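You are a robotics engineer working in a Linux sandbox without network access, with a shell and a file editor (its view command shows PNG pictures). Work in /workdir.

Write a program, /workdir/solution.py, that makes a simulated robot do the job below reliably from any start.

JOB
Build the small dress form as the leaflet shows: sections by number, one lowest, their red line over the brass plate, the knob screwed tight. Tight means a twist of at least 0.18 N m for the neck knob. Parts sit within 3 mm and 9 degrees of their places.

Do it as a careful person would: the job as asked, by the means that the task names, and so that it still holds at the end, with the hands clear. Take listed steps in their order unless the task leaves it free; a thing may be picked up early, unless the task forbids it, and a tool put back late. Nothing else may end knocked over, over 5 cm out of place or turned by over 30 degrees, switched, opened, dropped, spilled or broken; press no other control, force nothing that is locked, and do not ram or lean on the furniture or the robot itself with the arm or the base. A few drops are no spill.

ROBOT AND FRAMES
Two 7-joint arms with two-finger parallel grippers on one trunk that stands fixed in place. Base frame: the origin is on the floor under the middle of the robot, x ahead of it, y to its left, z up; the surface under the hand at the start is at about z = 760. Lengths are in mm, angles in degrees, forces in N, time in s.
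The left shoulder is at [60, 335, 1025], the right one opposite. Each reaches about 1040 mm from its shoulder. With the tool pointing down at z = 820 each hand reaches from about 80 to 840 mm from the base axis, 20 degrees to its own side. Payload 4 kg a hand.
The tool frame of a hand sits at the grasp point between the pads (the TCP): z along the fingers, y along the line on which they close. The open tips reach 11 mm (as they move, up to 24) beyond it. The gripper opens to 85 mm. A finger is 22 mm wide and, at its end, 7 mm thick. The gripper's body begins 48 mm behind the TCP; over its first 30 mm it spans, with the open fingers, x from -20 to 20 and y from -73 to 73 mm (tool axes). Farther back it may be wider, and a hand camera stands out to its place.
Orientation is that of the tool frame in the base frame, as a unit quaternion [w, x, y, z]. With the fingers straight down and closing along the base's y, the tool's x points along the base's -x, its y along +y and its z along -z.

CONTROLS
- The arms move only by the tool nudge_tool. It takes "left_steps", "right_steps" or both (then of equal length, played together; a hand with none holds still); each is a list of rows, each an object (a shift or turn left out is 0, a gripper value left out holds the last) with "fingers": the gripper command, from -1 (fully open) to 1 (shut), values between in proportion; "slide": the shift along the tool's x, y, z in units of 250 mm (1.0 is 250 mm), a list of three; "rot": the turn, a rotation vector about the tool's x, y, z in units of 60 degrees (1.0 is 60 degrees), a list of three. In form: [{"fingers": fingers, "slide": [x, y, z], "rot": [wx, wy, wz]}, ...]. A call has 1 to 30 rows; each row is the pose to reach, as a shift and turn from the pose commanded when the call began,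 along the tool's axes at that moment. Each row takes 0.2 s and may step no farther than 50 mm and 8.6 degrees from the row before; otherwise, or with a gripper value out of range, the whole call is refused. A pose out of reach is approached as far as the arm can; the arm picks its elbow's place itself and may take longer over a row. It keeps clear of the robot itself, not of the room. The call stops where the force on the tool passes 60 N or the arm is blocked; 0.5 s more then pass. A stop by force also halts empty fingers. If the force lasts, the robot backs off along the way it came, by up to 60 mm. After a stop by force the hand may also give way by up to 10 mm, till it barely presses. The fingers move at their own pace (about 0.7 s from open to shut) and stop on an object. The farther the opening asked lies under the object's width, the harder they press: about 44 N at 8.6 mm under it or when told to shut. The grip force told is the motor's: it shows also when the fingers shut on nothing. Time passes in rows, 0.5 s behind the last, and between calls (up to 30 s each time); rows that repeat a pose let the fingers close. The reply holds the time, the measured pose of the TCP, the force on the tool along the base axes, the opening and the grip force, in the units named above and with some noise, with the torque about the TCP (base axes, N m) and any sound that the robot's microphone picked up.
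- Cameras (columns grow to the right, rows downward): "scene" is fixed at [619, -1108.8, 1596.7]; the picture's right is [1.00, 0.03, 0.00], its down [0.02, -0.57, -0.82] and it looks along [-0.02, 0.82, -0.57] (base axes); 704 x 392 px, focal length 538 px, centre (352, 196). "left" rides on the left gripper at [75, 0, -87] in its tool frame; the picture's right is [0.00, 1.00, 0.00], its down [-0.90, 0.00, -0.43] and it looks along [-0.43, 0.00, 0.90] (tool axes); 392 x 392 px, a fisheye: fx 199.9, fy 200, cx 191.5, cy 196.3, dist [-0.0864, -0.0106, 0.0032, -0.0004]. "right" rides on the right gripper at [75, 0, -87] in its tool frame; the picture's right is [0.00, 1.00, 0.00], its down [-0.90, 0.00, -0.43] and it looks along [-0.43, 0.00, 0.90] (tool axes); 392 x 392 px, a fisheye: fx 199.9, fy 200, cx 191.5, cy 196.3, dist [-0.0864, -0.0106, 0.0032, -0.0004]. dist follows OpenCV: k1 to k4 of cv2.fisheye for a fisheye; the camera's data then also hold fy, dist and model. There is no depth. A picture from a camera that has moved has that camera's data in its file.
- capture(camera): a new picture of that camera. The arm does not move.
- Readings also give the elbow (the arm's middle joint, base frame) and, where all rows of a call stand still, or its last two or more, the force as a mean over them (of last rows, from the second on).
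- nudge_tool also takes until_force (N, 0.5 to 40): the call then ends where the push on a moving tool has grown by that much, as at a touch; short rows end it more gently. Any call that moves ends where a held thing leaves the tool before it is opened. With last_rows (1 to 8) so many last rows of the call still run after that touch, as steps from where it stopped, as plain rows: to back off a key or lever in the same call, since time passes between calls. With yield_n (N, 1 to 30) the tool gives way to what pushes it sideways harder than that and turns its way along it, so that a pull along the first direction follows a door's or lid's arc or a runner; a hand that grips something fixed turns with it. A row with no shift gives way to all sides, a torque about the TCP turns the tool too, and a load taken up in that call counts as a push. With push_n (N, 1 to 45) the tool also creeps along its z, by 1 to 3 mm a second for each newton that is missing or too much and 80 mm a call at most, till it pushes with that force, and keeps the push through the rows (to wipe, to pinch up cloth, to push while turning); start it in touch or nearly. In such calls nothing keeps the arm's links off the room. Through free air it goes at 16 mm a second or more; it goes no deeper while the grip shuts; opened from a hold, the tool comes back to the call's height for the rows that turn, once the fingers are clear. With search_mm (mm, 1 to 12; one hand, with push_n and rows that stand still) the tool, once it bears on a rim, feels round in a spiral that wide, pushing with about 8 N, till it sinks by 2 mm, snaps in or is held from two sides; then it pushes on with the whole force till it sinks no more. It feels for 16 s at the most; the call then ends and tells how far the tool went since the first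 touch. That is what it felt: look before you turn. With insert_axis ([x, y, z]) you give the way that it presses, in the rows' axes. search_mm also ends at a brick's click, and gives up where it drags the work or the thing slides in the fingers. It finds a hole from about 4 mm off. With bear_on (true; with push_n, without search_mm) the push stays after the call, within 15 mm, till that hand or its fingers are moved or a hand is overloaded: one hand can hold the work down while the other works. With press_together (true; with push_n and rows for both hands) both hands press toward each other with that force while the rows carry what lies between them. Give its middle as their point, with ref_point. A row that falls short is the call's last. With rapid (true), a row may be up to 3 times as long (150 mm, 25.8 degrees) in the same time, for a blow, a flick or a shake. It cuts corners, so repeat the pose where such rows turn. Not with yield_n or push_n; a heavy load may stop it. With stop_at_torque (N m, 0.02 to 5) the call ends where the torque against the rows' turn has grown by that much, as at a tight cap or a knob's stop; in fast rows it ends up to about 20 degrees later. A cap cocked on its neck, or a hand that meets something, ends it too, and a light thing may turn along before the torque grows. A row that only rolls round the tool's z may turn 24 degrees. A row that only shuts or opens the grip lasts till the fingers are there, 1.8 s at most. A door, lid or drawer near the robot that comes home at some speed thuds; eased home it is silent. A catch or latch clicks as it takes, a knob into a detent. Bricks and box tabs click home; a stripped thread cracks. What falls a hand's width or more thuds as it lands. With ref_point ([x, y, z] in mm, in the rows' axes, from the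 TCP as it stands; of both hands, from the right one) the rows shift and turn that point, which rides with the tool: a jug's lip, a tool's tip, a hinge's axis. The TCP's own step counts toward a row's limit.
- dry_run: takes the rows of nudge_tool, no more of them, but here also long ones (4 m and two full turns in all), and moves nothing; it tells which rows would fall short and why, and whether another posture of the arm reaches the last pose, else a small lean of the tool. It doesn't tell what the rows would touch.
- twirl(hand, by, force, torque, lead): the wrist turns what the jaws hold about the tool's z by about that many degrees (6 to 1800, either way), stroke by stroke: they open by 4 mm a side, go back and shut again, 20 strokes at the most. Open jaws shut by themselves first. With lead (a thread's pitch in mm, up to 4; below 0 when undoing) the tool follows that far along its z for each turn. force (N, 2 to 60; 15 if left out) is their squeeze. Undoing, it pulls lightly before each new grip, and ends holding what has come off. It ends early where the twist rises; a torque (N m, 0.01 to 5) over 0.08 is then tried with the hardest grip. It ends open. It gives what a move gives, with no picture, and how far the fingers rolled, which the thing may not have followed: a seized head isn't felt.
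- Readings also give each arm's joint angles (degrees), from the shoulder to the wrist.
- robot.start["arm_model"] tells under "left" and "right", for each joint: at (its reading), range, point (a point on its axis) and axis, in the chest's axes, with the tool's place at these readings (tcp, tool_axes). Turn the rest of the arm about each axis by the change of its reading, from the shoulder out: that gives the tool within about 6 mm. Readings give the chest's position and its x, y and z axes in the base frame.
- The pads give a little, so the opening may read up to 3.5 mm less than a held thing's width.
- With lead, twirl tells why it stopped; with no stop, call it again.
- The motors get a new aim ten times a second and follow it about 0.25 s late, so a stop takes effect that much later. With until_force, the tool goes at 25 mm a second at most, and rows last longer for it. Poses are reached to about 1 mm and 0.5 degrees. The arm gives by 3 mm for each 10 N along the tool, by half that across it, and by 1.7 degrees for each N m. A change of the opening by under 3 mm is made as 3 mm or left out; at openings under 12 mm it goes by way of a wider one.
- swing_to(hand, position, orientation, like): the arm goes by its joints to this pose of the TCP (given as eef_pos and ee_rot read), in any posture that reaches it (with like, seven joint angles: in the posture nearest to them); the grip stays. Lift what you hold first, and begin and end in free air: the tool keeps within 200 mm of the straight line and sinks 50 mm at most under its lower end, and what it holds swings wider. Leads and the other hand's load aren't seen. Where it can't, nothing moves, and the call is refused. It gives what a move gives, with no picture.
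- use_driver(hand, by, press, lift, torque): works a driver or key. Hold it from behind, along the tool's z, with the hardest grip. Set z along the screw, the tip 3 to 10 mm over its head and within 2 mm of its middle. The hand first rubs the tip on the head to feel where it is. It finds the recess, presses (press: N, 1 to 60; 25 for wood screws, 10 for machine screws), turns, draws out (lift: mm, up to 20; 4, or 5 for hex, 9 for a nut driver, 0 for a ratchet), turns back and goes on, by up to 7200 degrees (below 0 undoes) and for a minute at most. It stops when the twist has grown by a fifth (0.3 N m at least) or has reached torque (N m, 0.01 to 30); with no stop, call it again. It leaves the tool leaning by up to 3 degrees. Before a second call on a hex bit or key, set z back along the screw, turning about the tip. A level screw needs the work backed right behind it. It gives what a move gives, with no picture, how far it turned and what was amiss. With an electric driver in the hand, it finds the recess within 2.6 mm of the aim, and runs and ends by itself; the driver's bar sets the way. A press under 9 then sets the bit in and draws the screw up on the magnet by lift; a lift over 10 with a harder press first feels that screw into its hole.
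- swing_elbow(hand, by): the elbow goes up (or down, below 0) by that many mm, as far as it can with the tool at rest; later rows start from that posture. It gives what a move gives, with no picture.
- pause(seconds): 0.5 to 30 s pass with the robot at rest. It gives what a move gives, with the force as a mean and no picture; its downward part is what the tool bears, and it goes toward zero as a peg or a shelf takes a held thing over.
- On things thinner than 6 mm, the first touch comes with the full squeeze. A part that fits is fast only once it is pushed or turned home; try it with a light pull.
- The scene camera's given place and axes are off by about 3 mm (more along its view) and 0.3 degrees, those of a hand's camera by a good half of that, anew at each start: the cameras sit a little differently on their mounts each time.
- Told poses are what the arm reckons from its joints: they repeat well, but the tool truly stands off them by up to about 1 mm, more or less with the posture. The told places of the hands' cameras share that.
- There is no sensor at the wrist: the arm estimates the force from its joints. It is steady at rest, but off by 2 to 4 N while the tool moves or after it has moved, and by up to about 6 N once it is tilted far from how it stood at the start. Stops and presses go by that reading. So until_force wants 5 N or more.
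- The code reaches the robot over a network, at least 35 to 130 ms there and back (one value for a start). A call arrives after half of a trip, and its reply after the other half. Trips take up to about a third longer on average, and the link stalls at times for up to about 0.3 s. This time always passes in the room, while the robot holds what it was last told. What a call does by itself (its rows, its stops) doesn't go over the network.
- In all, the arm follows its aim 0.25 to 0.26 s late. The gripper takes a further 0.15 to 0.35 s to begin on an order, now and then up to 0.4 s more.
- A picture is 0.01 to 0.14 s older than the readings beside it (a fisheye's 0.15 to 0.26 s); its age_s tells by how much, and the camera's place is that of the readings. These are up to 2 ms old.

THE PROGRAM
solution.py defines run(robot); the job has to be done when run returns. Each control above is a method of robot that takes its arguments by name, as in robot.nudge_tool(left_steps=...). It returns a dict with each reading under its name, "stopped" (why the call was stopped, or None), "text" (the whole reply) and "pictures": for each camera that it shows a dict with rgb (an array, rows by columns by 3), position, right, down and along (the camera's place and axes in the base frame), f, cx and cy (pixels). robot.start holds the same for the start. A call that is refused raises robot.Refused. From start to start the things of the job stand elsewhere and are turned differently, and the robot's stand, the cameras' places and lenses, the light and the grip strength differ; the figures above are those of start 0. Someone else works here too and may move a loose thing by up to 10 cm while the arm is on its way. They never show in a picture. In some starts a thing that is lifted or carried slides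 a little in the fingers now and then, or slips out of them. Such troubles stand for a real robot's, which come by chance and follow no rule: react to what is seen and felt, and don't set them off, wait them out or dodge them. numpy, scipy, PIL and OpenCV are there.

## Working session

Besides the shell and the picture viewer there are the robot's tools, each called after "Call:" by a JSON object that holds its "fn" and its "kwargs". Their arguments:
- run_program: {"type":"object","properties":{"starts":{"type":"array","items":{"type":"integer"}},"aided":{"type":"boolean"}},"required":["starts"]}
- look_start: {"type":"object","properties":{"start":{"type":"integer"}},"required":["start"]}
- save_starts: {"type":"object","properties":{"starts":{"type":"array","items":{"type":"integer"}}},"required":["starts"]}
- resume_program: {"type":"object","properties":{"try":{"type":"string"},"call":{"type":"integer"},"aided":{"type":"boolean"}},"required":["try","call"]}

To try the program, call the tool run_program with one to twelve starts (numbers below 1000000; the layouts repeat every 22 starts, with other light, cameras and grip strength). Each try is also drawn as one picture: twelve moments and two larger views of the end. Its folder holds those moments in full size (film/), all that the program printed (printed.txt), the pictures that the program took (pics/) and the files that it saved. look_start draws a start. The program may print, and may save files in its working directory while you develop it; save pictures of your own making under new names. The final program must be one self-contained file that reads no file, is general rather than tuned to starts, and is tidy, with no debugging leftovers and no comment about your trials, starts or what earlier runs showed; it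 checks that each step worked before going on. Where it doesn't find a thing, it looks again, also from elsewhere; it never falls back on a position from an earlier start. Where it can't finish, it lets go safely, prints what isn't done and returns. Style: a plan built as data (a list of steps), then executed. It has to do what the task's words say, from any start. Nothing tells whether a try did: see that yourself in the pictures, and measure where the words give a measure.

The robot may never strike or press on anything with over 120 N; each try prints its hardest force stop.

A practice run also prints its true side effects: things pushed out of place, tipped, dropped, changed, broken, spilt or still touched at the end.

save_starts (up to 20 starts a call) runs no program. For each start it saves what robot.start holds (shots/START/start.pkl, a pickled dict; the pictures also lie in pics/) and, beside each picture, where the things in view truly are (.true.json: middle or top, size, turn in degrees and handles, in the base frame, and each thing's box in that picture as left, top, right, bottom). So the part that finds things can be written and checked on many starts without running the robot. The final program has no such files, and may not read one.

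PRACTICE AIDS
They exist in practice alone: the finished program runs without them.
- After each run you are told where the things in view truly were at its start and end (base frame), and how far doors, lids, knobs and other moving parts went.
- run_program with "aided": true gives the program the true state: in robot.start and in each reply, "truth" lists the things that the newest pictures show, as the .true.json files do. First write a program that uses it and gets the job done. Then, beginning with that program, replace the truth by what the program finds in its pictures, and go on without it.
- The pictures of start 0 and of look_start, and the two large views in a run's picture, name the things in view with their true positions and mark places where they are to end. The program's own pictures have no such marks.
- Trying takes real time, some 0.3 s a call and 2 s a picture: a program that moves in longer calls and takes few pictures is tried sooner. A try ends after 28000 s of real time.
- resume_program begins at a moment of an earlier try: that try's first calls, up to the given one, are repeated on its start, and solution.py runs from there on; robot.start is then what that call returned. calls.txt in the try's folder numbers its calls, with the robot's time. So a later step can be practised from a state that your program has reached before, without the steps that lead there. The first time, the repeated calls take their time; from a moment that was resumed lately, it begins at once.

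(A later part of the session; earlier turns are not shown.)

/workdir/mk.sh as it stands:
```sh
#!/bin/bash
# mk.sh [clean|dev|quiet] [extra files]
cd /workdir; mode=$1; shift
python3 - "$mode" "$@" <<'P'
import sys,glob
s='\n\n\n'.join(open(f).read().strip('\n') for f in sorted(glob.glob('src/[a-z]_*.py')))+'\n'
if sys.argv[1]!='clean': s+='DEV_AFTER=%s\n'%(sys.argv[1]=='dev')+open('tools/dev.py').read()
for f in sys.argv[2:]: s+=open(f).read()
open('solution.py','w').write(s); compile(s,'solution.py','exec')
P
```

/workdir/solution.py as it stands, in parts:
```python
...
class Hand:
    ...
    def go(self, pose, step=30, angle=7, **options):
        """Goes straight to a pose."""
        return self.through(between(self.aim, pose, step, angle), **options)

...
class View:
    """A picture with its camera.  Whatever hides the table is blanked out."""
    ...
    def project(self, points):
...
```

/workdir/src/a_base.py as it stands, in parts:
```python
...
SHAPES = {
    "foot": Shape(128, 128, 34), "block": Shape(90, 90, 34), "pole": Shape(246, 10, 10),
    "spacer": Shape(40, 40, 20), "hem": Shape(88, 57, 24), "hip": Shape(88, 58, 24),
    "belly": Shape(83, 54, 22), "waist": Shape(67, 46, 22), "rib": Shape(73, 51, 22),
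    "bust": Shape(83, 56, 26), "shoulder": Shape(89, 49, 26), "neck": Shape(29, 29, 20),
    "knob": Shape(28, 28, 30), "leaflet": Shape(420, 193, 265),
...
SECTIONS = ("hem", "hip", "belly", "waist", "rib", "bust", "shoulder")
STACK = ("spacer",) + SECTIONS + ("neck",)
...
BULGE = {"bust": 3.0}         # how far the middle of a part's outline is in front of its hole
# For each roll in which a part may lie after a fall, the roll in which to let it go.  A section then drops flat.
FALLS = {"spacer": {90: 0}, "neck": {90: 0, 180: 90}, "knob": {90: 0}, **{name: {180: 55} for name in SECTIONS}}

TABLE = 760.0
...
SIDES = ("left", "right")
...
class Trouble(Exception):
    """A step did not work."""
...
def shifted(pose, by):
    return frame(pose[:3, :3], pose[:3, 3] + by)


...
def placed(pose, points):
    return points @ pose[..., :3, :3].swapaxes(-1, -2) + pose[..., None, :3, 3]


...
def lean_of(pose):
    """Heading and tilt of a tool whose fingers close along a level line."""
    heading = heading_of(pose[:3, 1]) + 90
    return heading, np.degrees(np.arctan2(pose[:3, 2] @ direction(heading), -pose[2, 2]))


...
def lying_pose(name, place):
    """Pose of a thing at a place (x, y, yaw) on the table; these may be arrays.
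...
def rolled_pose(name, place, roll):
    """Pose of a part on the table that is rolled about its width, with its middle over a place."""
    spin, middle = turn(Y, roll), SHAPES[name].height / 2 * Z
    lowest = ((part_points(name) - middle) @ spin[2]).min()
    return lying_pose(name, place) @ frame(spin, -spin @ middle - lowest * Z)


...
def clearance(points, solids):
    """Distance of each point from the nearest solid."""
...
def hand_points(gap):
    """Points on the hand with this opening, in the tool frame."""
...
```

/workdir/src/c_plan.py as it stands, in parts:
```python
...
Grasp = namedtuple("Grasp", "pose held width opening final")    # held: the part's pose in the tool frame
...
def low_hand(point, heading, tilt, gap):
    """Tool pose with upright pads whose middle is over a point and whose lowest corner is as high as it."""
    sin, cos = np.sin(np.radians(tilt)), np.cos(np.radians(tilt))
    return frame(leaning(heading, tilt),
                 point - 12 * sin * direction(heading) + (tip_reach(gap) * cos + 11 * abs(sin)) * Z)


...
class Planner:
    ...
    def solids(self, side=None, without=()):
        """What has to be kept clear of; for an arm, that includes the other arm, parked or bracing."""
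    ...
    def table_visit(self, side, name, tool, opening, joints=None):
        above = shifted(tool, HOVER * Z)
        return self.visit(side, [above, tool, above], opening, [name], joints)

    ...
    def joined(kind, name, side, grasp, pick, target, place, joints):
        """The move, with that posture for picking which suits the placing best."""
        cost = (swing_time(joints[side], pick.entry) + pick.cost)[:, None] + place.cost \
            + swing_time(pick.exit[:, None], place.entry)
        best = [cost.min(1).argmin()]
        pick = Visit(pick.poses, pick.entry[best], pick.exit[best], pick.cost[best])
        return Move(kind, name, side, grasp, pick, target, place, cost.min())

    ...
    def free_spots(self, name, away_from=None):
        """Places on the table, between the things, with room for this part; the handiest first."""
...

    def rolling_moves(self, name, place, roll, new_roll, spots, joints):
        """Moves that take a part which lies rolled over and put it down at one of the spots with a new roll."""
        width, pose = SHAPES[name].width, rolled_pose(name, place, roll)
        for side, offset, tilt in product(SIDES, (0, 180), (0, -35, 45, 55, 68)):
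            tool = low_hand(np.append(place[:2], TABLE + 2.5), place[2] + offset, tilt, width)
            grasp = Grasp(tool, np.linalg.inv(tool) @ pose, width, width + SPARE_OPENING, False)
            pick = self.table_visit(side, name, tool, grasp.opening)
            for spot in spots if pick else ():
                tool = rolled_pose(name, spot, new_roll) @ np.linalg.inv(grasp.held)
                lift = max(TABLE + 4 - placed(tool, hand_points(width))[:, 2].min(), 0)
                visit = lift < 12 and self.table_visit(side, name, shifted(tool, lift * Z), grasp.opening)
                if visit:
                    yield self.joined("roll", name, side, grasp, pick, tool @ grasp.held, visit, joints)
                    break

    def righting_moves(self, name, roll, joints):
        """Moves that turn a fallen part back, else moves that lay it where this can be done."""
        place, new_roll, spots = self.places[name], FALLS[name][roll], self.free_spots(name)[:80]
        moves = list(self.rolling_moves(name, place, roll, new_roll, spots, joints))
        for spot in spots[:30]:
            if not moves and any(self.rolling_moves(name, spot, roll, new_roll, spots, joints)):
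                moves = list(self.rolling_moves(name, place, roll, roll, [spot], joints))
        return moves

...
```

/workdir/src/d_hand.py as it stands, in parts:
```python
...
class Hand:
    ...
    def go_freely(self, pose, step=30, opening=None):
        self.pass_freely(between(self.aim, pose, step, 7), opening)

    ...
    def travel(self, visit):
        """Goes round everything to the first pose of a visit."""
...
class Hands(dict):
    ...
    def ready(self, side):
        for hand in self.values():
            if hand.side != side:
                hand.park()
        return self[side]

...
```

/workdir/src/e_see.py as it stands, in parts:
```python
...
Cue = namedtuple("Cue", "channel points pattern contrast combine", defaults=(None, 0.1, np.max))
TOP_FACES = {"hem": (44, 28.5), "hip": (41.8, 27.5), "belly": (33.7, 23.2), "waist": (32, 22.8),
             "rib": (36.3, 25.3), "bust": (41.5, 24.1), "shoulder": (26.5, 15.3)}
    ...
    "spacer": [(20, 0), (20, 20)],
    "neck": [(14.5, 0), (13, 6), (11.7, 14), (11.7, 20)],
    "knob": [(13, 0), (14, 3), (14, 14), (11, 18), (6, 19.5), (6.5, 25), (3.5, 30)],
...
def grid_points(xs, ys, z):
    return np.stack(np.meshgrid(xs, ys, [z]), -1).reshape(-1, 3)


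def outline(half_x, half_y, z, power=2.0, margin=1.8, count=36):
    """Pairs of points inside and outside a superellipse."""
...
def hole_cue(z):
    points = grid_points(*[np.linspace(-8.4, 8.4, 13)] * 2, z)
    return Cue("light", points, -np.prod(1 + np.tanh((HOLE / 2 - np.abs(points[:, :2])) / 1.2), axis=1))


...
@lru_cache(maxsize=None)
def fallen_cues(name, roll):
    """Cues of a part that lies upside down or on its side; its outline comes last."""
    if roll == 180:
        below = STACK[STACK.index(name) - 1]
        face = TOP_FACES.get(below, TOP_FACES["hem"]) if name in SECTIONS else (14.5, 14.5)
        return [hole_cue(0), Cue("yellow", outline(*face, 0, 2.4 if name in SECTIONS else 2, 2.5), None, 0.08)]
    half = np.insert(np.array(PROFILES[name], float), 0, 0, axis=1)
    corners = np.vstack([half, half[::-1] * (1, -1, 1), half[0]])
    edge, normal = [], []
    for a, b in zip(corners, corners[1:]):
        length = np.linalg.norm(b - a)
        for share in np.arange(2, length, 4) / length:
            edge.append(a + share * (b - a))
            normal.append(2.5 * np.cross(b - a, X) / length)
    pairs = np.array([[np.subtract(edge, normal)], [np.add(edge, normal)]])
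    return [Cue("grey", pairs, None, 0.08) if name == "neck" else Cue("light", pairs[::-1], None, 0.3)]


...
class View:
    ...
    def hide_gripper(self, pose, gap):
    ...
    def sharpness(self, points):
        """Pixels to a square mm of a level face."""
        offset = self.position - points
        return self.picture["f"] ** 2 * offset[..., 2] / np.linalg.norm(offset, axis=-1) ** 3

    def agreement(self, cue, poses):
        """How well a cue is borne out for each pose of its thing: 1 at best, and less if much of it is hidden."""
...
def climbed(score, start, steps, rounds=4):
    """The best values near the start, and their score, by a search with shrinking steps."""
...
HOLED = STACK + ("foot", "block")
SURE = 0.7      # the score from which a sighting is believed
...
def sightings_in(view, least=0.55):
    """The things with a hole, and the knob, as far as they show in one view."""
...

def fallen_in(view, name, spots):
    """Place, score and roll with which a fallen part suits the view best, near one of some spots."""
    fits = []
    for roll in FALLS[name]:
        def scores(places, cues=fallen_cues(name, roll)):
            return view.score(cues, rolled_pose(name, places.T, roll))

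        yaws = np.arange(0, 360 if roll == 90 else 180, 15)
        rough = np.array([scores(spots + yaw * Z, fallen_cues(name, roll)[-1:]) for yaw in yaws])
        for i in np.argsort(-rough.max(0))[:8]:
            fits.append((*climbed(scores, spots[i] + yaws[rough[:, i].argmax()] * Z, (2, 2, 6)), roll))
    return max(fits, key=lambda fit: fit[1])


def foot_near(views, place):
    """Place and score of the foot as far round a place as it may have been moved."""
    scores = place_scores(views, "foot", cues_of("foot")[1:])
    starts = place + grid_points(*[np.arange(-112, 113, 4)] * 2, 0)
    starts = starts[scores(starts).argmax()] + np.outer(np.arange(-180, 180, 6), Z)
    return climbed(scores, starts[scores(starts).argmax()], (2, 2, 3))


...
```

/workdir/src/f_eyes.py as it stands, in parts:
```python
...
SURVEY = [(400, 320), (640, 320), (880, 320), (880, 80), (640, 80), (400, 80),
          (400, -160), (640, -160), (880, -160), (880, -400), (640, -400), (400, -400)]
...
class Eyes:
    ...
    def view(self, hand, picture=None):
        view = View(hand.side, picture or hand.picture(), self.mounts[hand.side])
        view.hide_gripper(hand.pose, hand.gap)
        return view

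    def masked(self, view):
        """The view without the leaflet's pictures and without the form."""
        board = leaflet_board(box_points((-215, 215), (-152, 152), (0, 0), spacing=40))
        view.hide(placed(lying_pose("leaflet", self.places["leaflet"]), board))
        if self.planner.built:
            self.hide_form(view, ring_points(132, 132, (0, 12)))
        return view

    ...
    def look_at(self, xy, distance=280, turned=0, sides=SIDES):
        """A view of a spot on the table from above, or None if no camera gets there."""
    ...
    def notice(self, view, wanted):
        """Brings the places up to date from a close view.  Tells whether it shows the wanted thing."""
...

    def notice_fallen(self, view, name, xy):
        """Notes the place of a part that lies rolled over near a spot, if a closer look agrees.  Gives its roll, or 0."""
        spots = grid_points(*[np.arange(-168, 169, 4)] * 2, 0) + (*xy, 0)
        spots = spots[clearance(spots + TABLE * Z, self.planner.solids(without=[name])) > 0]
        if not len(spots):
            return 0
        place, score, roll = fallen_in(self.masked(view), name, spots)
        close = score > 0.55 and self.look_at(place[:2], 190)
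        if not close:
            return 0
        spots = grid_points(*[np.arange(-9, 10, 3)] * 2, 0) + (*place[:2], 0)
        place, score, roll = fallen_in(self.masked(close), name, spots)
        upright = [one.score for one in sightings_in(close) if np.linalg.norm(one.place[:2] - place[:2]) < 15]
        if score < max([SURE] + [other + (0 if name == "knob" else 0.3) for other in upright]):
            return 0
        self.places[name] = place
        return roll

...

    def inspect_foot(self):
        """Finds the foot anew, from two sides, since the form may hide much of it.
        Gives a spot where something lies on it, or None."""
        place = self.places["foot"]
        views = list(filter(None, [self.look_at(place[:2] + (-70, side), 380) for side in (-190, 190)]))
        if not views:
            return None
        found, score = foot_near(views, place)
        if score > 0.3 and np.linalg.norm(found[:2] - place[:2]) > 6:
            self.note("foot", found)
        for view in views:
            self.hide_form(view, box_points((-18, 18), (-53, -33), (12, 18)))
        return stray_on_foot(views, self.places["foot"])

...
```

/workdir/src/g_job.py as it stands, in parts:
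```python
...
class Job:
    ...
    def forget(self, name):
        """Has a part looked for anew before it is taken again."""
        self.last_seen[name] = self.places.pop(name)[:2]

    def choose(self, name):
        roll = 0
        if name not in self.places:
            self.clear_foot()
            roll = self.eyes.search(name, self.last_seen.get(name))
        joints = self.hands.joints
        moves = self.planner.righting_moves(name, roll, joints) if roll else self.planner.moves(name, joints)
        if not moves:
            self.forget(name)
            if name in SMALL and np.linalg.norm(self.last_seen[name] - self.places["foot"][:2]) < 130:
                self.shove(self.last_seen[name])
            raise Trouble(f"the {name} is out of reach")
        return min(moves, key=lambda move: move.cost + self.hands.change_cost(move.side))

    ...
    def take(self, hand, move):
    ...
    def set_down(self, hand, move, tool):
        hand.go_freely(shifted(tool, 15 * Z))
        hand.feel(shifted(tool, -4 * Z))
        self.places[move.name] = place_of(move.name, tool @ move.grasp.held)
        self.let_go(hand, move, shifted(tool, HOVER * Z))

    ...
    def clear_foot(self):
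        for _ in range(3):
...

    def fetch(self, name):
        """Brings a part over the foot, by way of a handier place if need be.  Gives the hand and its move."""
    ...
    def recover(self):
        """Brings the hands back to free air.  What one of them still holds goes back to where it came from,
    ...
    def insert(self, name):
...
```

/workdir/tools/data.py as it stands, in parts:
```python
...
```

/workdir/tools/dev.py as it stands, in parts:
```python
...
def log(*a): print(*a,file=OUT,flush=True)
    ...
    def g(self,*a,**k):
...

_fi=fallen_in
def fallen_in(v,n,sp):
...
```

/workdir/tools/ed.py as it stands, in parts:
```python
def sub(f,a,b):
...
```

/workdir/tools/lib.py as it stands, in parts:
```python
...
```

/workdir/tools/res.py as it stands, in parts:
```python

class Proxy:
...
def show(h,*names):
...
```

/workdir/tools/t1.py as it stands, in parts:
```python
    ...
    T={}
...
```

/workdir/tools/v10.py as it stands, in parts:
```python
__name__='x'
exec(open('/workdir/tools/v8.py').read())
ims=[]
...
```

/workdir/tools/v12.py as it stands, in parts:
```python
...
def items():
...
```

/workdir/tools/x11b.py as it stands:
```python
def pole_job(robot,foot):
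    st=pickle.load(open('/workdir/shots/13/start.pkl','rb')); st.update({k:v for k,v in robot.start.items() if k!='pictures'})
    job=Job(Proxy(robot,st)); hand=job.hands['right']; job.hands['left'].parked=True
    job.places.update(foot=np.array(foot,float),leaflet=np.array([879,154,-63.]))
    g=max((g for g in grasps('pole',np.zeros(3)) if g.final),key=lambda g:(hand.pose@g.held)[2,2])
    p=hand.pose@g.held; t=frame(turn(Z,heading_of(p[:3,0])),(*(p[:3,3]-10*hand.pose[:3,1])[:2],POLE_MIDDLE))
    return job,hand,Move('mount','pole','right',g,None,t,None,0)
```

```bash
cd /workdir && cat > /tmp/v1.py <<'E'
import pickle,time,sys,numpy as np
exec(open('/workdir/solution.py').read().split('# ======== development')[0])
L=pickle.load(open('/workdir/runs/045_start111/shots.pkl','rb'))
tiles=[]
for n,tn,ids in (('neck','form neck',(30,24,16,25,10)),('knob','neck knob',(36,35,34,30,6))):
  row=[]
  for i in ids:
    e=L[i]; v=View(e['cam'],e['pic'],np.zeros(6)); t=[t for t in e['truth'] if t['name']==tn]
    if not t: row.append(np.zeros((200,200,3),np.uint8)); continue
    t=t[0]; print(n,i,t['centre'],t['yaw'],t['tilt'],t.get('size'))
    u,w=v.project(np.array([t['centre']],float)); M=np.array([[4,0,100-4*u[0]],[0,4,100-4*w[0]]],float)
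    row.append(cv2.warpAffine(e['pic']['rgb'],M,(200,200),flags=cv2.INTER_CUBIC))
  tiles.append(np.hstack(row))
cv2.imwrite('/workdir/view/fallen.png',np.vstack(tiles)[...,::-1])
E
python3 /tmp/v1.py
```

```text
neck 30 [700.0, 29.0, 773.0] 165.0 99 [29.0, 29.0, 20.0]
neck 24 [700.0, 29.0, 773.0] 165.0 99 [29.0, 29.0, 20.0]
neck 16 [700.0, 29.0, 773.0] 165.0 99 [29.0, 29.0, 20.0]
neck 25 [700.0, 29.0, 773.0] 165.0 99 [29.0, 29.0, 20.0]
neck 10 [430.0, 3.0, 770.0] -93.0 0 [29.0, 29.0, 20.0]
knob 36 [597.0, 146.0, 774.0] -108.0 90 [28.0, 28.0, 30.0]
knob 35 [597.0, 146.0, 774.0] -108.0 90 [28.0, 28.0, 30.0]
knob 34 [597.0, 146.0, 774.0] -108.0 90 [28.0, 28.0, 30.0]
knob 30 [744.0, -88.0, 775.0] -128.0 0 [28.0, 28.0, 30.0]
knob 6 [744.0, -88.0, 775.0] -128.0 0 [28.0, 28.0, 30.0]
```

View /workdir/view/fallen.png

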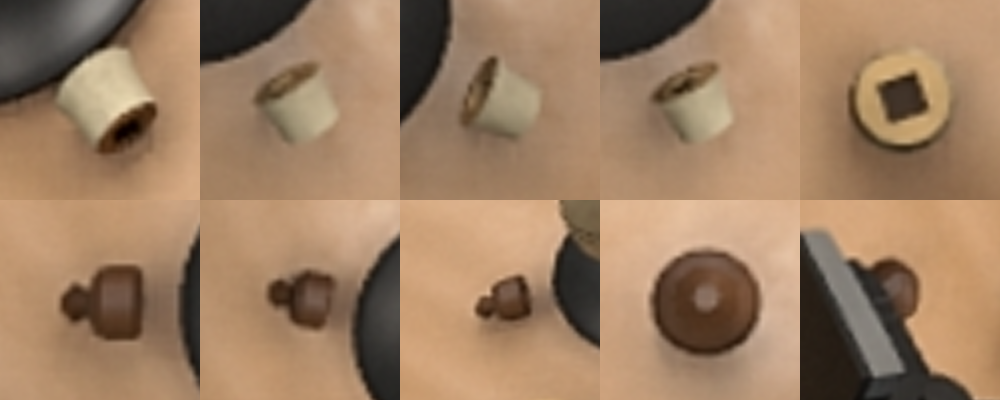

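```bash
cd /workdir && cat tools/ed.py && cat > /tmp/e1.py <<'E'
import sys; sys.path.insert(0,'/workdir/tools')
from ed import sub
A,C,E,F,G=['src/'+f for f in ('a_base.py','c_plan.py','e_see.py','f_eyes.py','g_job.py')]
sub(A,'''# For each roll in which a part may lie after a fall, the roll in which to let it go.  A section then drops flat.
FALLS = {"spacer": {90: 0}, "neck": {90: 0, 180: 90}, "knob": {90: 0}, **{name: {180: 55} for name in SECTIONS}}
''','''TOPPLED = {"spacer": 90, "neck": 99, "knob": 90}    # the roll of those parts that can lie on their side
''')
sub(C,'''    def rolling_moves(self, name, place, roll, new_roll, spots, joints):
        """Moves that take a part which lies rolled over and put it down at one of the spots with a new roll."""
        width, pose = SHAPES[name].width, rolled_pose(name, place, roll)
''','''    def rolling_moves(self, name, place, roll, spots, joints):
        """Moves that take a toppled part and put it down at one of the spots with this roll."""
        width, pose = SHAPES[name].width, rolled_pose(name, place, TOPPLED[name])
''')
sub(C,'rolled_pose(name, spot, new_roll)','rolled_pose(name, spot, roll)')
sub(C,'''    def righting_moves(self, name, roll, joints):
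        """Moves that turn a fallen part back, else moves that lay it where this can be done."""
        place, new_roll, spots = self.places[name], FALLS[name][roll], self.free_spots(name)[:80]
        moves = list(self.rolling_moves(name, place, roll, new_roll, spots, joints))
        for spot in spots[:30]:
            if not moves and any(self.rolling_moves(name, spot, roll, new_roll, spots, joints)):
                moves = list(self.rolling_moves(name, place, roll, roll, [spot], joints))
''','''    def righting_moves(self, name, joints):
        """Moves that stand a toppled part up, else moves that lay it where this can be done."""
        place, spots = self.places[name], self.free_spots(name)[:80]
        moves = list(self.rolling_moves(name, place, 0, spots, joints))
        for spot in spots[:30]:
            if not moves and any(self.rolling_moves(name, spot, 0, spots, joints)):
                moves = list(self.rolling_moves(name, place, TOPPLED[name], [spot], joints))
''')
sub(E,'''def fallen_cues(name, roll):
    """Cues of a part that lies upside down or on its side; its outline comes last."""
    if roll == 180:
        below = STACK[STACK.index(name) - 1]
        face = TOP_FACES.get(below, TOP_FACES["hem"]) if name in SECTIONS else (14.5, 14.5)
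        return [hole_cue(0), Cue("yellow", outline(*face, 0, 2.4 if name in SECTIONS else 2, 2.5), None, 0.08)]
''','''def profile_cue(name):
    """The outline of a part that lies on its side."""
''')
sub(E,'''    return [Cue("grey", pairs, None, 0.08) if name == "neck" else Cue("light", pairs[::-1], None, 0.3)]''',
'''    return Cue("grey", pairs, None, 0.08) if name == "neck" else Cue("light", pairs[::-1], None, 0.3)''')
s=open(E).read(); a=s.index('def fallen_in('); b=s.index('def foot_near(')
s=s[:a]+'''def toppled_in(view, name, spots):
    """Place and score with which a toppled part suits the view best, near one of some spots."""
    def scores(places):
        return view.agreement(profile_cue(name), rolled_pose(name, places.T, TOPPLED[name]))

    yaws = np.arange(0, 360, 15)
    rough = np.array([scores(spots + yaw * Z) for yaw in yaws])
    return max((climbed(scores, spots[i] + yaws[rough[:, i].argmax()] * Z, (2, 2, 6))
                for i in np.argsort(-rough.max(0))[:8]), key=lambda fit: fit[1])


'''+s[b:]
open(E,'w').write(s)
E
python3 /tmp/e1.py && ./mk.sh clean && cat > /tmp/t9.py <<'E'
import pickle,time,sys,numpy as np
exec(open('/workdir/solution.py').read().split('# ======== development')[0])
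L=pickle.load(open('/workdir/runs/045_start111/shots.pkl','rb'))
def variant(prof,margin,contrast,name='neck',skip=None):
    half = np.insert(np.array(prof, float), 0, 0, axis=1)
    corners = np.vstack([half, half[::-1] * (1, -1, 1), half[0]])
    edge, normal = [], []
    for a, b in zip(corners, corners[1:]):
        length = np.linalg.norm(b - a)
        for share in np.arange(2, length, 4) / length:
            edge.append(a + share * (b - a)); normal.append(margin * np.cross(b - a, X) / length)
    return Cue('grey',np.array([[np.subtract(edge, normal)], [np.add(edge, normal)]]),None,contrast)
for lab,cue in (('cur',profile_cue('neck')),('cone',variant([(14.5,0),(11.5,20)],2.5,.08)),('cone3',variant([(14,2),(11.5,20)],3,.06)),('cone4',variant([(14,3),(11,20)],2,.05))):
  profile_cue=lambda n,cue=cue:cue
  print(lab)
  for i in (30,24,16,25,10,6):
    e=L[i]; v=View(e['cam'],e['pic'],np.zeros(6)); v.hide_gripper(e['pose'],e['gap']); t=[t for t in e['truth'] if t['name']=='form neck']
    if not t: continue
    t=t[0]; sp=grid_points(*[np.arange(-9,10,3)]*2,0)+(*t['centre'][:2],0)+(1.3,2,0)
    p,s=toppled_in(v,'neck',sp)
    f=climbed(lambda pl:v.agreement(cue,rolled_pose('neck',pl.T,99)),p+180*Z,(2,2,6))
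    print('  ',i,t['tilt'],(p-(*t['centre'][:2],0)).round(),round(s,2),'flip',round(f[1],2),[(o.name,round(float(o.score),2)) for o in sightings_in(v) if np.linalg.norm(o.place[:2]-t['centre'][:2])<15] if lab=='cur' else '',round(float(v.sharpness(np.array(t['centre']))),2))
E
python3 /tmp/t9.py
```

```text
def sub(f,a,b):
    f='/workdir/src/'+f if '/' not in f else f
    s=open(f).read(); assert s.count(a)==1,(f,s.count(a),a); open(f,'w').write(s.replace(a,b))
cur
   30 99 [  2.   1. 281.] 0.85 flip 0.6 [('knob', 0.7)] 0.57
   24 99 [  1.  -4. 284.] 0.72 flip 0.63 [] 0.45
   16 99 [  2.  -4. 286.] 0.69 flip 0.62 [] 0.45
   25 99 [  1.  -4. 285.] 0.71 flip 0.65 [] 0.43
   10 0 [  4.  -8. 258.] 0.31 flip 0.22 [('neck', 0.93)] 0.97
   6 0 [-8.  4. -3.] 0.02 flip 0.01 [] 0.25
cone
   30 99 [  2.   1. 281.] 0.86 flip 0.6  0.57
   24 99 [  0.  -4. 281.] 0.73 flip 0.67  0.45
   16 99 [  2.  -3. 284.] 0.69 flip 0.62  0.45
   25 99 [  0.  -3. 282.] 0.71 flip 0.65  0.43
   10 0 [ 10.  10. -11.] 0.28 flip 0.22  0.97
   6 0 [ 12.  20. 270.] 0.03 flip 0.02  0.25
cone3
   30 99 [  1.   2. 281.] 0.88 flip 0.63  0.57
   24 99 [  0.  -3. 284.] 0.84 flip 0.77  0.45
   16 99 [  2.  -2. 287.] 0.81 flip 0.73  0.45
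   25 99 [ -0.  -3. 285.] 0.83 flip 0.76  0.43
   10 0 [ 9. 10. -8.] 0.36 flip 0.33  0.97
   6 0 [ 11.  20. 254.] 0.04 flip 0.02  0.25
cone4
   30 99 [ 2.  1. 29.] 0.71 flip 0.68  0.57
   24 99 [  0.  -2. 282.] 0.82 flip 0.76  0.45
   16 99 [  1.  -2. 284.] 0.81 flip 0.73  0.45
   25 99 [ -0.  -2. 281.] 0.83 flip 0.75  0.43
   10 0 [ 9. -9. 20.] 0.39 flip 0.33  0.97
   6 0 [-9.  5. 72.] 0.03 flip 0.03  0.25
```

```bash
cd /workdir && cat > /tmp/e2.py <<'E'
import sys; sys.path.insert(0,'/workdir/tools')
from ed import sub
A,C,E,F,G=['src/'+f for f in ('a_base.py','c_plan.py','e_see.py','f_eyes.py','g_job.py')]
sub(E,'''    "neck": [(14.5, 0), (13, 6), (11.7, 14), (11.7, 20)],''','''    "neck": [(14, 2), (11.5, 20)],''')
sub(E,'normal.append(2.5 * np.cross','normal.append(3 * np.cross')
sub(E,'Cue("grey", pairs, None, 0.08) if name == "neck"','Cue("grey", pairs, None, 0.06) if name == "neck"')
s=open(F).read(); a=s.index('    def notice_fallen('); b=s.index('    def inspect_foot(')
s=s[:a]+'''    def notice_toppled(self, view, name, xy):
        """Tells whether the part lies on its side near a spot, and notes its place if so."""
        spots = grid_points(*[np.arange(-168, 169, 4)] * 2, 0) + (*xy, 0)
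        spots = spots[clearance(spots + TABLE * Z, self.planner.solids(without=[name])) > 0]
        if name not in TOPPLED or not self.planner.built or not len(spots):
            return False
        place, score = toppled_in(self.masked(view), name, spots)
        close = score > SURE and self.look_at(place[:2], 190)
        if not close:
            return False
        place, score = toppled_in(self.masked(close), name, grid_points(*[np.arange(-9, 10, 3)] * 2, 0) + place)
        upright = [one.score + 0.3 * (one.name != "knob") for one in sightings_in(close)
                   if np.linalg.norm(one.place[:2] - place[:2]) < 15]
        if score < max(upright + [SURE]):
            return False
        self.places[name] = place
        return True

    def search(self, name, near=None):
        """Looks for a thing where it was last, then all over the table.  Tells whether it lies on its side."""
        spots = np.array(SURVEY, float)
        if near is not None:
            spots = np.vstack([near, spots[np.argsort(np.linalg.norm(spots - near, axis=1))]])
        for offset, turned in (((0, 0), 0), ((110, -110), 50)):
            for xy in spots + offset:
                view = self.look_at(xy, turned=turned)
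                toppled = view and self.notice_toppled(view, name, xy)
                if toppled or view and self.notice(view, name):
                    return toppled
        raise Trouble(f"the {name} was not found")

'''+s[b:]
open(F,'w').write(s)
sub(G,'''        roll = 0
        if name not in self.places:
            self.clear_foot()
            roll = self.eyes.search(name, self.last_seen.get(name))
        joints = self.hands.joints
        moves = self.planner.righting_moves(name, roll, joints) if roll else self.planner.moves(name, joints)
''','''        plan = self.planner.moves
        if name not in self.places:
            self.clear_foot()
            if self.eyes.search(name, self.last_seen.get(name)):
                plan = self.planner.righting_moves
        moves = plan(name, self.hands.joints)
''')
s=open('tools/dev.py').read(); a=s.index('_fi=fallen_in')
s=s[:a]+'''_fi=toppled_in
def toppled_in(v,n,sp):
    r=_fi(v,n,sp); up=[(o.name,round(float(o.score),2)) for o in sightings_in(v) if np.linalg.norm(o.place[:2]-r[0][:2])<15] if len(sp)<60 else ''
    log('FALLEN',n,'close' if len(sp)<60 else 'far',r[0],round(r[1],2),up,n in NOW and (NOW[n]['centre'],NOW[n]['yaw'],NOW[n]['tilt'])); return r
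'''
open('tools/dev.py','w').write(s)
E
python3 /tmp/e2.py
cat > tools/x14.py <<'E'
def topple(job,name):
    P=job.planner; place=job.places[name]; w=SHAPES[name].width; pose=lying_pose(name,place); best=None
    for side,yaw in product(SIDES,range(0,360,30)):
        pl=np.array([*place[:2],yaw]); pose=lying_pose(name,pl)
        tool=low_hand(np.append(place[:2],TABLE+2.5),yaw,-35,w); g=Grasp(tool,np.linalg.inv(tool)@pose,w,w+18,False)
        pick=P.table_visit(side,name,tool,g.opening)
        for spot in P.free_spots(name)[:60] if pick else ():
            t=rolled_pose(name,spot,-90)@np.linalg.inv(g.held); t2=rolled_pose(name,spot,90)@np.linalg.inv(g.held)
            t=t if lean_of(t)[1]>lean_of(t2)[1] and abs(lean_of(t)[1])<90 or abs(lean_of(t2)[1])>90 else t2
            lift=max(TABLE+4-placed(t,hand_points(w))[:,2].min(),0)
            v=lift<12 and P.table_visit(side,name,shifted(t,lift*Z),g.opening)
            if v: best=P.joined('roll',name,side,g,pick,t@g.held,v,job.hands.joints); break
        if best: break
    m=best; hand=job.hands.ready(m.side); hand.travel(m.pick); job.move=m; job.take(hand,m); hand.go_freely(m.pick.poses[-1]); hand.travel(m.place)
    job.set_down(hand,m,m.place.poses[1]); job.forget(name); show(hand,name)
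def run1(robot):
    st=pickle.load(open('/workdir/shots/1/start.pkl','rb')); st.update({k:v for k,v in robot.start.items() if k!='pictures'})
    job=Job(Proxy(robot,st)); job.hands['right'].parked=True
    job.places.update({k:np.array(v,float) for k,v in dict(foot=(685,118,143),leaflet=(808,366,-63),block=(885,-151,-61),rib=(391,114,16),bust=(535,386,-47),shoulder=(486,317,-59),neck=(430,3,-93),knob=(744,-88,0)).items()})
    job.planner.known_table=[p[:2] for p in job.places.values()]+[np.array(p) for p in ((575,-235),(957,-102),(410,245))]
    job.planner.built+=['pole','spacer','hem','hip','belly','waist']
    global SURVEY; SURVEY=SURVEY[4:6]
    class Done(Exception): pass
    ch=job.choose
    def choose(n):
        m=ch(n); print('CHOSE',m.name,m.kind,np.round(lean_of(m.grasp.pose)),np.round(lean_of(m.place.poses[1])),TR[n]['centre'],TR[n]['tilt'])
        if m.kind!='roll': raise Done
        return m
    job.choose=choose
    for name in ('neck','knob'):
        try: topple(job,name)
        except Exception as e: print('topple',repr(e)); continue
        for k in range(3):
            try: job.recover(); job.fetch(name)
            except Done: break
            except Trouble as e: print(e)
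    for l in open('log.txt'):
        if l.startswith('FALLEN'): print(l[:150].strip())
E
./mk.sh quiet tools/res.py tools/x14.py && echo ok
```

```text
ok
```

Call:
{"fn": "resume_program", "kwargs": {"try": "039_start111", "call": 221, "aided": true}}

```text
start 111: the program ran to its end; ended at 648 s after 89 calls; force stops 0; side effects: none; picture: runs/046_start111/film.png
truly, at the start (base frame, mm): form foot middle [685.0, 118.0, 777.0], turned 143.0 degrees; form pole middle [957.0, -102.0, 770.0], turned 32.0 degrees; hem spacer middle [717.0, -166.0, 770.0], turned -76.0 degrees; hem section middle [410.0, 245.0, 772.0], turned -57.0 degrees; hip section middle [601.0, -53.0, 772.0], turned -142.0 degrees; belly section middle [533.0, 198.0, 771.0], turned -71.0 degrees; waist section middle [575.0, -235.0, 771.0], turned 56.0 degrees; rib section middle [391.0, 114.0, 771.0], turned 16.0 degrees; bust section middle [535.0, 386.0, 773.0], turned -47.0 degrees; shoulder section middle [486.0, 317.0, 773.0], turned -59.0 degrees; form neck middle [430.0, 3.0, 770.0], turned -93.0 degrees; neck knob middle [744.0, -88.0, 775.0], turned -128.0 degrees; pole block middle [885.0, -151.0, 777.0], turned -61.0 degrees; leaflet middle [808.0, 366.0, 893.0], turned -63.0 degrees
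truly, at the end (base frame, mm): form foot middle [685.0, 118.0, 777.0], turned 143.0 degrees; form pole middle [685.0, 118.0, 892.0], turned 54.0 degrees; hem section middle [685.0, 118.0, 830.0], turned 149.0 degrees; hip section middle [685.0, 118.0, 854.0], turned 147.0 degrees; belly section middle [685.0, 118.0, 877.0], turned 147.0 degrees; waist section middle [685.0, 118.0, 899.0], turned 142.0 degrees; rib section middle [391.0, 114.0, 771.0], turned 16.0 degrees; bust section middle [535.0, 386.0, 773.0], turned -47.0 degrees; shoulder section middle [486.0, 317.0, 773.0], turned -59.0 degrees; form neck middle [574.0, 7.0, 770.0], turned 158.0 degrees; neck knob middle [644.0, -137.0, 775.0], turned -66.0 degrees; pole block middle [885.0, -151.0, 777.0], turned -61.0 degrees
TRUE [('neck', [580.0, 5.0, 773.0], -59.0, 99)]
CHOSE neck roll [32. 55.] [210. -44.] [580.0, 5.0, 773.0] 99
the left hand did not arrive: stopped in row 29 (left hand): the held thing left the tool; the commanded pose is now the measured one
CHOSE neck mount [-64.  55.] [-77.  55.] [574.0, 7.0, 770.0] 0
TRUE [('knob', [642.0, -137.0, 772.0], 122.0, 117)]
CHOSE knob roll [29. 45.] [210. -45.] [642.0, -137.0, 772.0] 117
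CHOSE knob mount [-50.  25.] [-19.  25.] [644.0, -137.0, 775.0] 0
FALLEN neck far [580.2   6.2 207. ] 0.82  ([580.0, 5.0, 773.0], -59.0, 99)
FALLEN neck close [579.4   6.2 212.2] 0.82 [] ([580.0, 5.0, 773.0], -59.0, 99)
FALLEN neck far [400.  -52.8 278.2] 0.72  ([574.0, 7.0, 770.0], 158.0, 0)
FALLEN neck close [389.  -62.8 609.8] 0.36 [] ([574.0, 7.0, 770.0], 158.0, 0)
FALLEN knob far [ 645.  -136.2  213.8] 0.92  ([642.0, -137.0, 772.0], 122.0, 117)
FALLEN knob close [ 645.2 -136.2  209.2] 0.93 [('spacer', 0.57), ('knob', 0.9)] ([642.0, -137.0, 772.0], 122.0, 117)
FALLEN knob far [ 648.  -140.5  309.8] 0.79  ([644.0, -137.0, 775.0], -66.0, 0)
FALLEN knob close [ 647.8 -135.2  392.2] 0.8 [('spacer', 0.61), ('knob', 0.92)] ([644.0, -137.0, 775.0], -66.0, 0)
```

```bash
cd /workdir && cat > /tmp/e3.py <<'E'
import sys; sys.path.insert(0,'/workdir/tools')
from ed import sub
F='src/f_eyes.py'
sub(F,'''        upright = [one.score + 0.3 * (one.name != "knob") for one in sightings_in(close)
                   if np.linalg.norm(one.place[:2] - place[:2]) < 15]
        if score < max(upright + [SURE]):
''','''        upright = [one for one in sightings_in(close, SURE) if np.linalg.norm(one.place[:2] - place[:2]) < 15]
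        if score < SURE or any(one.name in HOLED or one.score > score + 0.04 for one in upright):
''')
E
python3 /tmp/e3.py; ls tools/x1*; tail -25 tools/x12.py; sed -n 55,70p runs/039_start123/calls.txt | cut -c1-150; grep -i "foot" runs/039_start123/printed.txt | head -3; head -c 600 runs/043_start123/printed.txt
```

```text
tools/x1.py
tools/x10.py
tools/x11.py
tools/x11b.py
tools/x12.py
tools/x13.py
tools/x14.py

def run1(robot):
    job,hand,move=pole_job(robot,(656,-148,-66)); top=shifted(hand.aim,-7*Z+6*direction(25))
    for step,force in ((0.8,5),(1.5,5),(2.2,5),(3,6),(5,7)):
        o=[]
        for k in range(6):
            hand.go(shifted(hand.aim,4*Z)); hand.go(top); f0=hand.force[2]; t0=hand.readings['clock']
            r=hand.go(shifted(top,-16*Z),step,until_force=force); dt=hand.readings['clock']-t0
            o.append('%.1f/%.0f'%(hand.pose[2,3]-900,hand.force[2]-f0))
            if k%2: hand.picture(); o.append('T%d'%NOW['pole']['tilt'])
        print(step,force,'%.1fs'%dt,*o)
    print(r)
55 165.0 s swing_to
56 165.1 s capture
57 167.3 s nudge_tool
58 169.4 s nudge_tool
59 171.0 s nudge_tool
60 172.7 s nudge_tool
61 176.0 s swing_to
62 180.1 s swing_to
63 182.3 s nudge_tool
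64 184.3 s nudge_tool
65 185.7 s nudge_tool
66 187.2 s nudge_tool
67 188.2 s nudge_tool
68 189.5 s nudge_tool
69 190.6 s nudge_tool
70 191.8 s nudge_tool
Trouble at 'thread spacer': the foot is not where it was.
Trouble at 'thread spacer': the foot is not where it was.
Trouble at 'thread spacer': the foot is not where it was.
0.8 5 2.4s 16.4/2 16.3/3 T0 16.3/4 16.4/3 T0 16.5/3 16.3/4 T1
1.5 5 1.8s 16.4/2 16.2/2 T0 16.4/3 16.3/2 T1 16.2/3 16.3/3 T1
2.2 5 1.7s 16.2/2 16.1/2 T1 16.1/3 16.1/2 T2 16.2/3 16.0/2 T2
3 6 1.6s 15.8/2 16.1/2 T3 15.8/3 15.7/2 T4 15.7/2 15.5/2 T5
5 7 1.6s 15.3/4 15.0/3 T6 14.8/3 14.7/2 T9 14.1/1 12.5/2 T12
stopped in row 4 (right hand): the force on the tool changed by as much as was asked; the commanded pose now lies on the row's line, as far along as the tool got
```

```bash
cd /workdir && cat > tools/x15.py <<'E'
def run1(robot):
    job,hand,move=pole_job(robot,(656,-148,-66)); job.move=move
    print('target',move.target[:3,3]); job.fetch=lambda n:(hand,move)
    lo=job.lower
    try: job.insert('pole')
    except Trouble as e: print(e)
    show(hand,'pole','foot')
    for l in open('log.txt'):
        if l.startswith(('GAUGED','SEATED')): print(l.strip())
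    print(sum('lower' in l and 'stopped' in l for l in open('log.txt')),'touches')
E
./mk.sh quiet tools/res.py tools/x11b.py tools/x15.py && echo ok
```

```text
ok
```

Call:
{"fn": "resume_program", "kwargs": {"try": "039_start123", "call": 63, "aided": true}}

```text
start 123: the program ran to its end; ended at 209 s after 13 calls; force stops 0; side effects: none; picture: runs/047_start123/film.png
truly, at the start (base frame, mm): form foot middle [656.0, -148.0, 777.0], turned -66.0 degrees; form pole middle [809.0, -476.0, 770.0], turned -152.0 degrees; hem spacer middle [913.0, -200.0, 770.0], turned -165.0 degrees; hem section middle [408.0, 51.0, 772.0], turned 159.0 degrees; hip section middle [636.0, -342.0, 772.0], turned 38.0 degrees; belly section middle [660.0, 60.0, 771.0], turned -50.0 degrees; waist section middle [704.0, -519.0, 771.0], turned -170.0 degrees; rib section middle [466.0, -134.0, 771.0], turned -48.0 degrees; bust section middle [569.0, 163.0, 773.0], turned -69.0 degrees; shoulder section middle [515.0, -31.0, 773.0], turned 76.0 degrees; form neck middle [721.0, -6.0, 770.0], turned 7.0 degrees; neck knob middle [784.0, -216.0, 775.0], turned -83.0 degrees; leaflet middle [879.0, 154.0, 893.0], turned -63.0 degrees; pole block middle [896.0, -409.0, 777.0], turned -63.0 degrees
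truly, at the end (base frame, mm): form foot middle [656.0, -148.0, 777.0], turned -66.0 degrees; form pole middle [655.0, -148.0, 892.0], turned 115.0 degrees; hem spacer middle [913.0, -200.0, 770.0], turned -165.0 degrees; hem section middle [408.0, 51.0, 772.0], turned 159.0 degrees; hip section middle [636.0, -342.0, 772.0], turned 38.0 degrees; belly section middle [660.0, 60.0, 771.0], turned -50.0 degrees; waist section middle [704.0, -519.0, 771.0], turned -170.0 degrees; rib section middle [466.0, -134.0, 771.0], turned -48.0 degrees; bust section middle [569.0, 163.0, 773.0], turned -69.0 degrees; shoulder section middle [515.0, -31.0, 773.0], turned 76.0 degrees; form neck middle [721.0, -6.0, 770.0], turned 7.0 degrees; neck knob middle [784.0, -216.0, 775.0], turned -83.0 degrees; pole block middle [896.0, -409.0, 777.0], turned -63.0 degrees; leaflet middle [879.0, 154.0, 893.0], turned -63.0 degrees
target [ 655.2 -149.   892. ]
TRUE [('pole', [655.0, -148.0, 892.0], 115.0, 0), ('foot', [656.0, -148.0, 777.0], -66.0, 0)]
GAUGED pole -3.3
SEATED pole [ 2.3 -0.   0.2]
2 touches
```

```bash
cd /workdir && ./mk.sh clean && awk 'length>120{print FILENAME":"FNR": "length}' solution.py; python3 -m pyflakes solution.py 2>&1 | head; python3 - <<'E'
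import re,ast
s=open('/workdir/solution.py').read(); t=ast.parse(s)
names=set()
for n in ast.walk(t):
    if isinstance(n,(ast.FunctionDef,ast.ClassDef)): names.add(n.name)
for n in t.body:
    if isinstance(n,ast.Assign):
        for x in ast.walk(n.targets[0]):
            if isinstance(x,ast.Name): names.add(x.id)
print([n for n in names if len(re.findall(r'\b'+n+r'\b',s))<2])
E
(timeout 550 python3 tools/t2.py 0 1 2 3 4 5 6 7 8 9 10 > /tmp/a.txt 2>&1 & timeout 550 python3 tools/t2.py 11 12 13 14 15 16 17 18 19 20 21 > /tmp/b.txt 2>&1; wait); cat /tmp/a.txt /tmp/b.txt | cut -c1-220
```

```text
python3.13: No module named pyflakes
['run']
0 pol:Sr pol:Ml spa:Ml^ hem:Sl hem:Ml^ hip:Sr hip:Ml^ bel:Sl bel:Ml^ wai:Ml rib:Ml bus:Ml sho:Ml nec:Mr^ kno:Sr(4s) kno:Ml
1 pol:Dr[ 98.  45. 875. -17. -26.] pol:Sl(4s) pol:Ml spa:Ml hem:Ml! hip:Ml^ bel:Ml! wai:Sr wai:Ml^ rib:Sl rib:Ml^ bus:Sl bus:Ml^ sho:Sl sho:Ml! nec:Mr kno:Ml^
2 pol:Mr! spa:Ml^ hem:Sl hem:Ml hip:Sr hip:Mr^ bel:Sl bel:Mr wai:Mr rib:Sl rib:Mr^ bus:Sl bus:Mr sho:Sl sho:Ml nec:Mr kno:Mr^
3 pol:Sl(10s) pol:Mr! spa:Mr! hem:Ml! hip:Ml^ bel:Ml wai:Sr wai:Ml rib:Mr^ bus:Sl bus:Mr sho:Ml^ nec:Mr kno:Mr^
4 pol:Dr[ 98.  45. 839. -81. -42.] pol:Sl(4s) pol:Ml spa:Ml^ hem:Sl hem:Ml hip:Sr hip:Mr bel:Sl bel:Ml wai:Ml! rib:Mr! bus:Ml sho:Sl sho:Ml nec:Mr kno:Mr
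5 pol:Dl[  98.   30.  733. -215.  -92.](4s) pol:Mr! spa:Mr hem:Sl! hem:Ml^ hip:Sr hip:Ml! bel:Sl bel:Ml^ wai:Sr wai:Ml! rib:Sl rib:Ml! bus:Ml! sho:Ml! nec:Mr^ kno:Ml
6 pol:Sr(3s) pol:Mr spa:Ml hem:Mr hip:Sr hip:Ml^ bel:Sl bel:Mr wai:Sr wai:Ml^ rib:Mr bus:Ml sho:Mr^ nec:Ml^ kno:Mr
7 pol:Dr[125.  25. 924. -67.  25.] pol:Sr!(9s) pol:Ml! spa:Mr hem:Mr! hip:Sr hip:Ml! bel:Sl bel:Mr! wai:Sr wai:Ml! rib:Mr! bus:Sl bus:Ml^ sho:Sl sho:Ml! nec:Ml^ kno:Mr^
8 pol:Mr^ spa:Mr! hem:Mr hip:Mr! bel:Sl bel:Ml! wai:Sr wai:Mr rib:Mr bus:Ml! sho:Ml! nec:Ml kno:Mr^
9 pol:Dl[ 98.  30. 775. -58. -43.] pol:Sl(5s) pol:Mr! spa:Mr hem:Ml! hip:Sr! hip:Ml! bel:Sl bel:Ml wai:Sr wai:Ml rib:Mr! bus:Ml! sho:Ml nec:Mr^ kno:Mr^
10 pol:Dr[  69.    0.  720. -114.   33.](4s) pol:Mr spa:Ml hem:Ml hip:Ml^ bel:Sl bel:Ml^ wai:Sr wai:Ml^ rib:Sl rib:Ml bus:Ml sho:Ml^ nec:Mr^ kno:Ml
11 pol:Dr[ 98.  45. 910.  -4. -31.] pol:Sl(5s) pol:Mr spa:Mr hem:Sl hem:Mr hip:Mr^ bel:Sl! bel:Mr wai:Mr rib:Sl rib:Mr^ bus:Sl bus:Mr^ sho:Sl sho:Mr^ nec:Ml! kno:Ml!
12 pol:Mr spa:Mr! hem:Sl hem:Ml hip:Mr! bel:Ml wai:Sr wai:Ml rib:Ml bus:Ml^ sho:Mr nec:Ml^ kno:Mr^
13 pol:Mr! spa:Mr^ hem:Sl hem:Ml^ hip:Mr! bel:Sl bel:Mr wai:Sr wai:Mr rib:Ml^ bus:Ml sho:Mr! nec:Ml^ kno:Mr^
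14 pol:Sr(3s) pol:Mr spa:Sr(8s) spa:Ml hem:Sr hem:Mr hip:Mr^ bel:Sl bel:Mr wai:Sr wai:Mr rib:Sl rib:Mr bus:Sl bus:Mr sho:Mr nec:Mr^ kno:Ml^
15 pol:Sr(4s) pol:Mr spa:Mr hem:Sl hem:Mr^ hip:Mr^ bel:Sl bel:Mr! wai:Sr wai:Mr rib:Sl rib:Mr^ bus:Sl bus:Mr^ sho:Sl sho:Mr^ nec:Ml^ kno:Ml
16 pol:Mr spa:Ml^ hem:Ml hip:Sr hip:Ml^ bel:Sl bel:Ml wai:Sr! wai:Ml rib:Sl rib:Ml^ bus:Ml sho:Ml^ nec:Ml^ kno:Mr^
17 pol:Mr spa:Mr hem:Sl hem:Mr hip:Ml bel:Ml wai:Mr rib:Mr^ bus:Mr sho:Sl sho:Mr nec:Mr^ kno:Ml^
18 pol:Mr! spa:Ml hem:Ml hip:Sr hip:Ml^ bel:Ml wai:Sr wai:Ml^ rib:Mr bus:Ml sho:Ml nec:Mr kno:Mr^
19 pol:Ml! spa:Mr hem:Ml! hip:Ml bel:Sl bel:Ml wai:Sr wai:Ml rib:Ml! bus:Ml sho:Ml! nec:Mr^ kno:Mr
20 pol:Sr(4s) pol:Mr spa:Ml hem:Sl hem:Mr^ hip:Mr bel:Sl bel:Mr! wai:Sr wai:Mr rib:Sl rib:Mr! bus:Mr^ sho:Sl sho:Mr^ nec:Mr^ kno:Mr
21 pol:Mr spa:Mr^ hem:Ml hip:Ml bel:Sl bel:Ml^ wai:Sr wai:Ml^ rib:Ml bus:Sl bus:Ml sho:Sl sho:Ml nec:Ml kno:Ml^
```

```bash
cd /workdir && ./mk.sh clean && cp solution.py /tmp/solution_048.py
```

```text
(no output)
```

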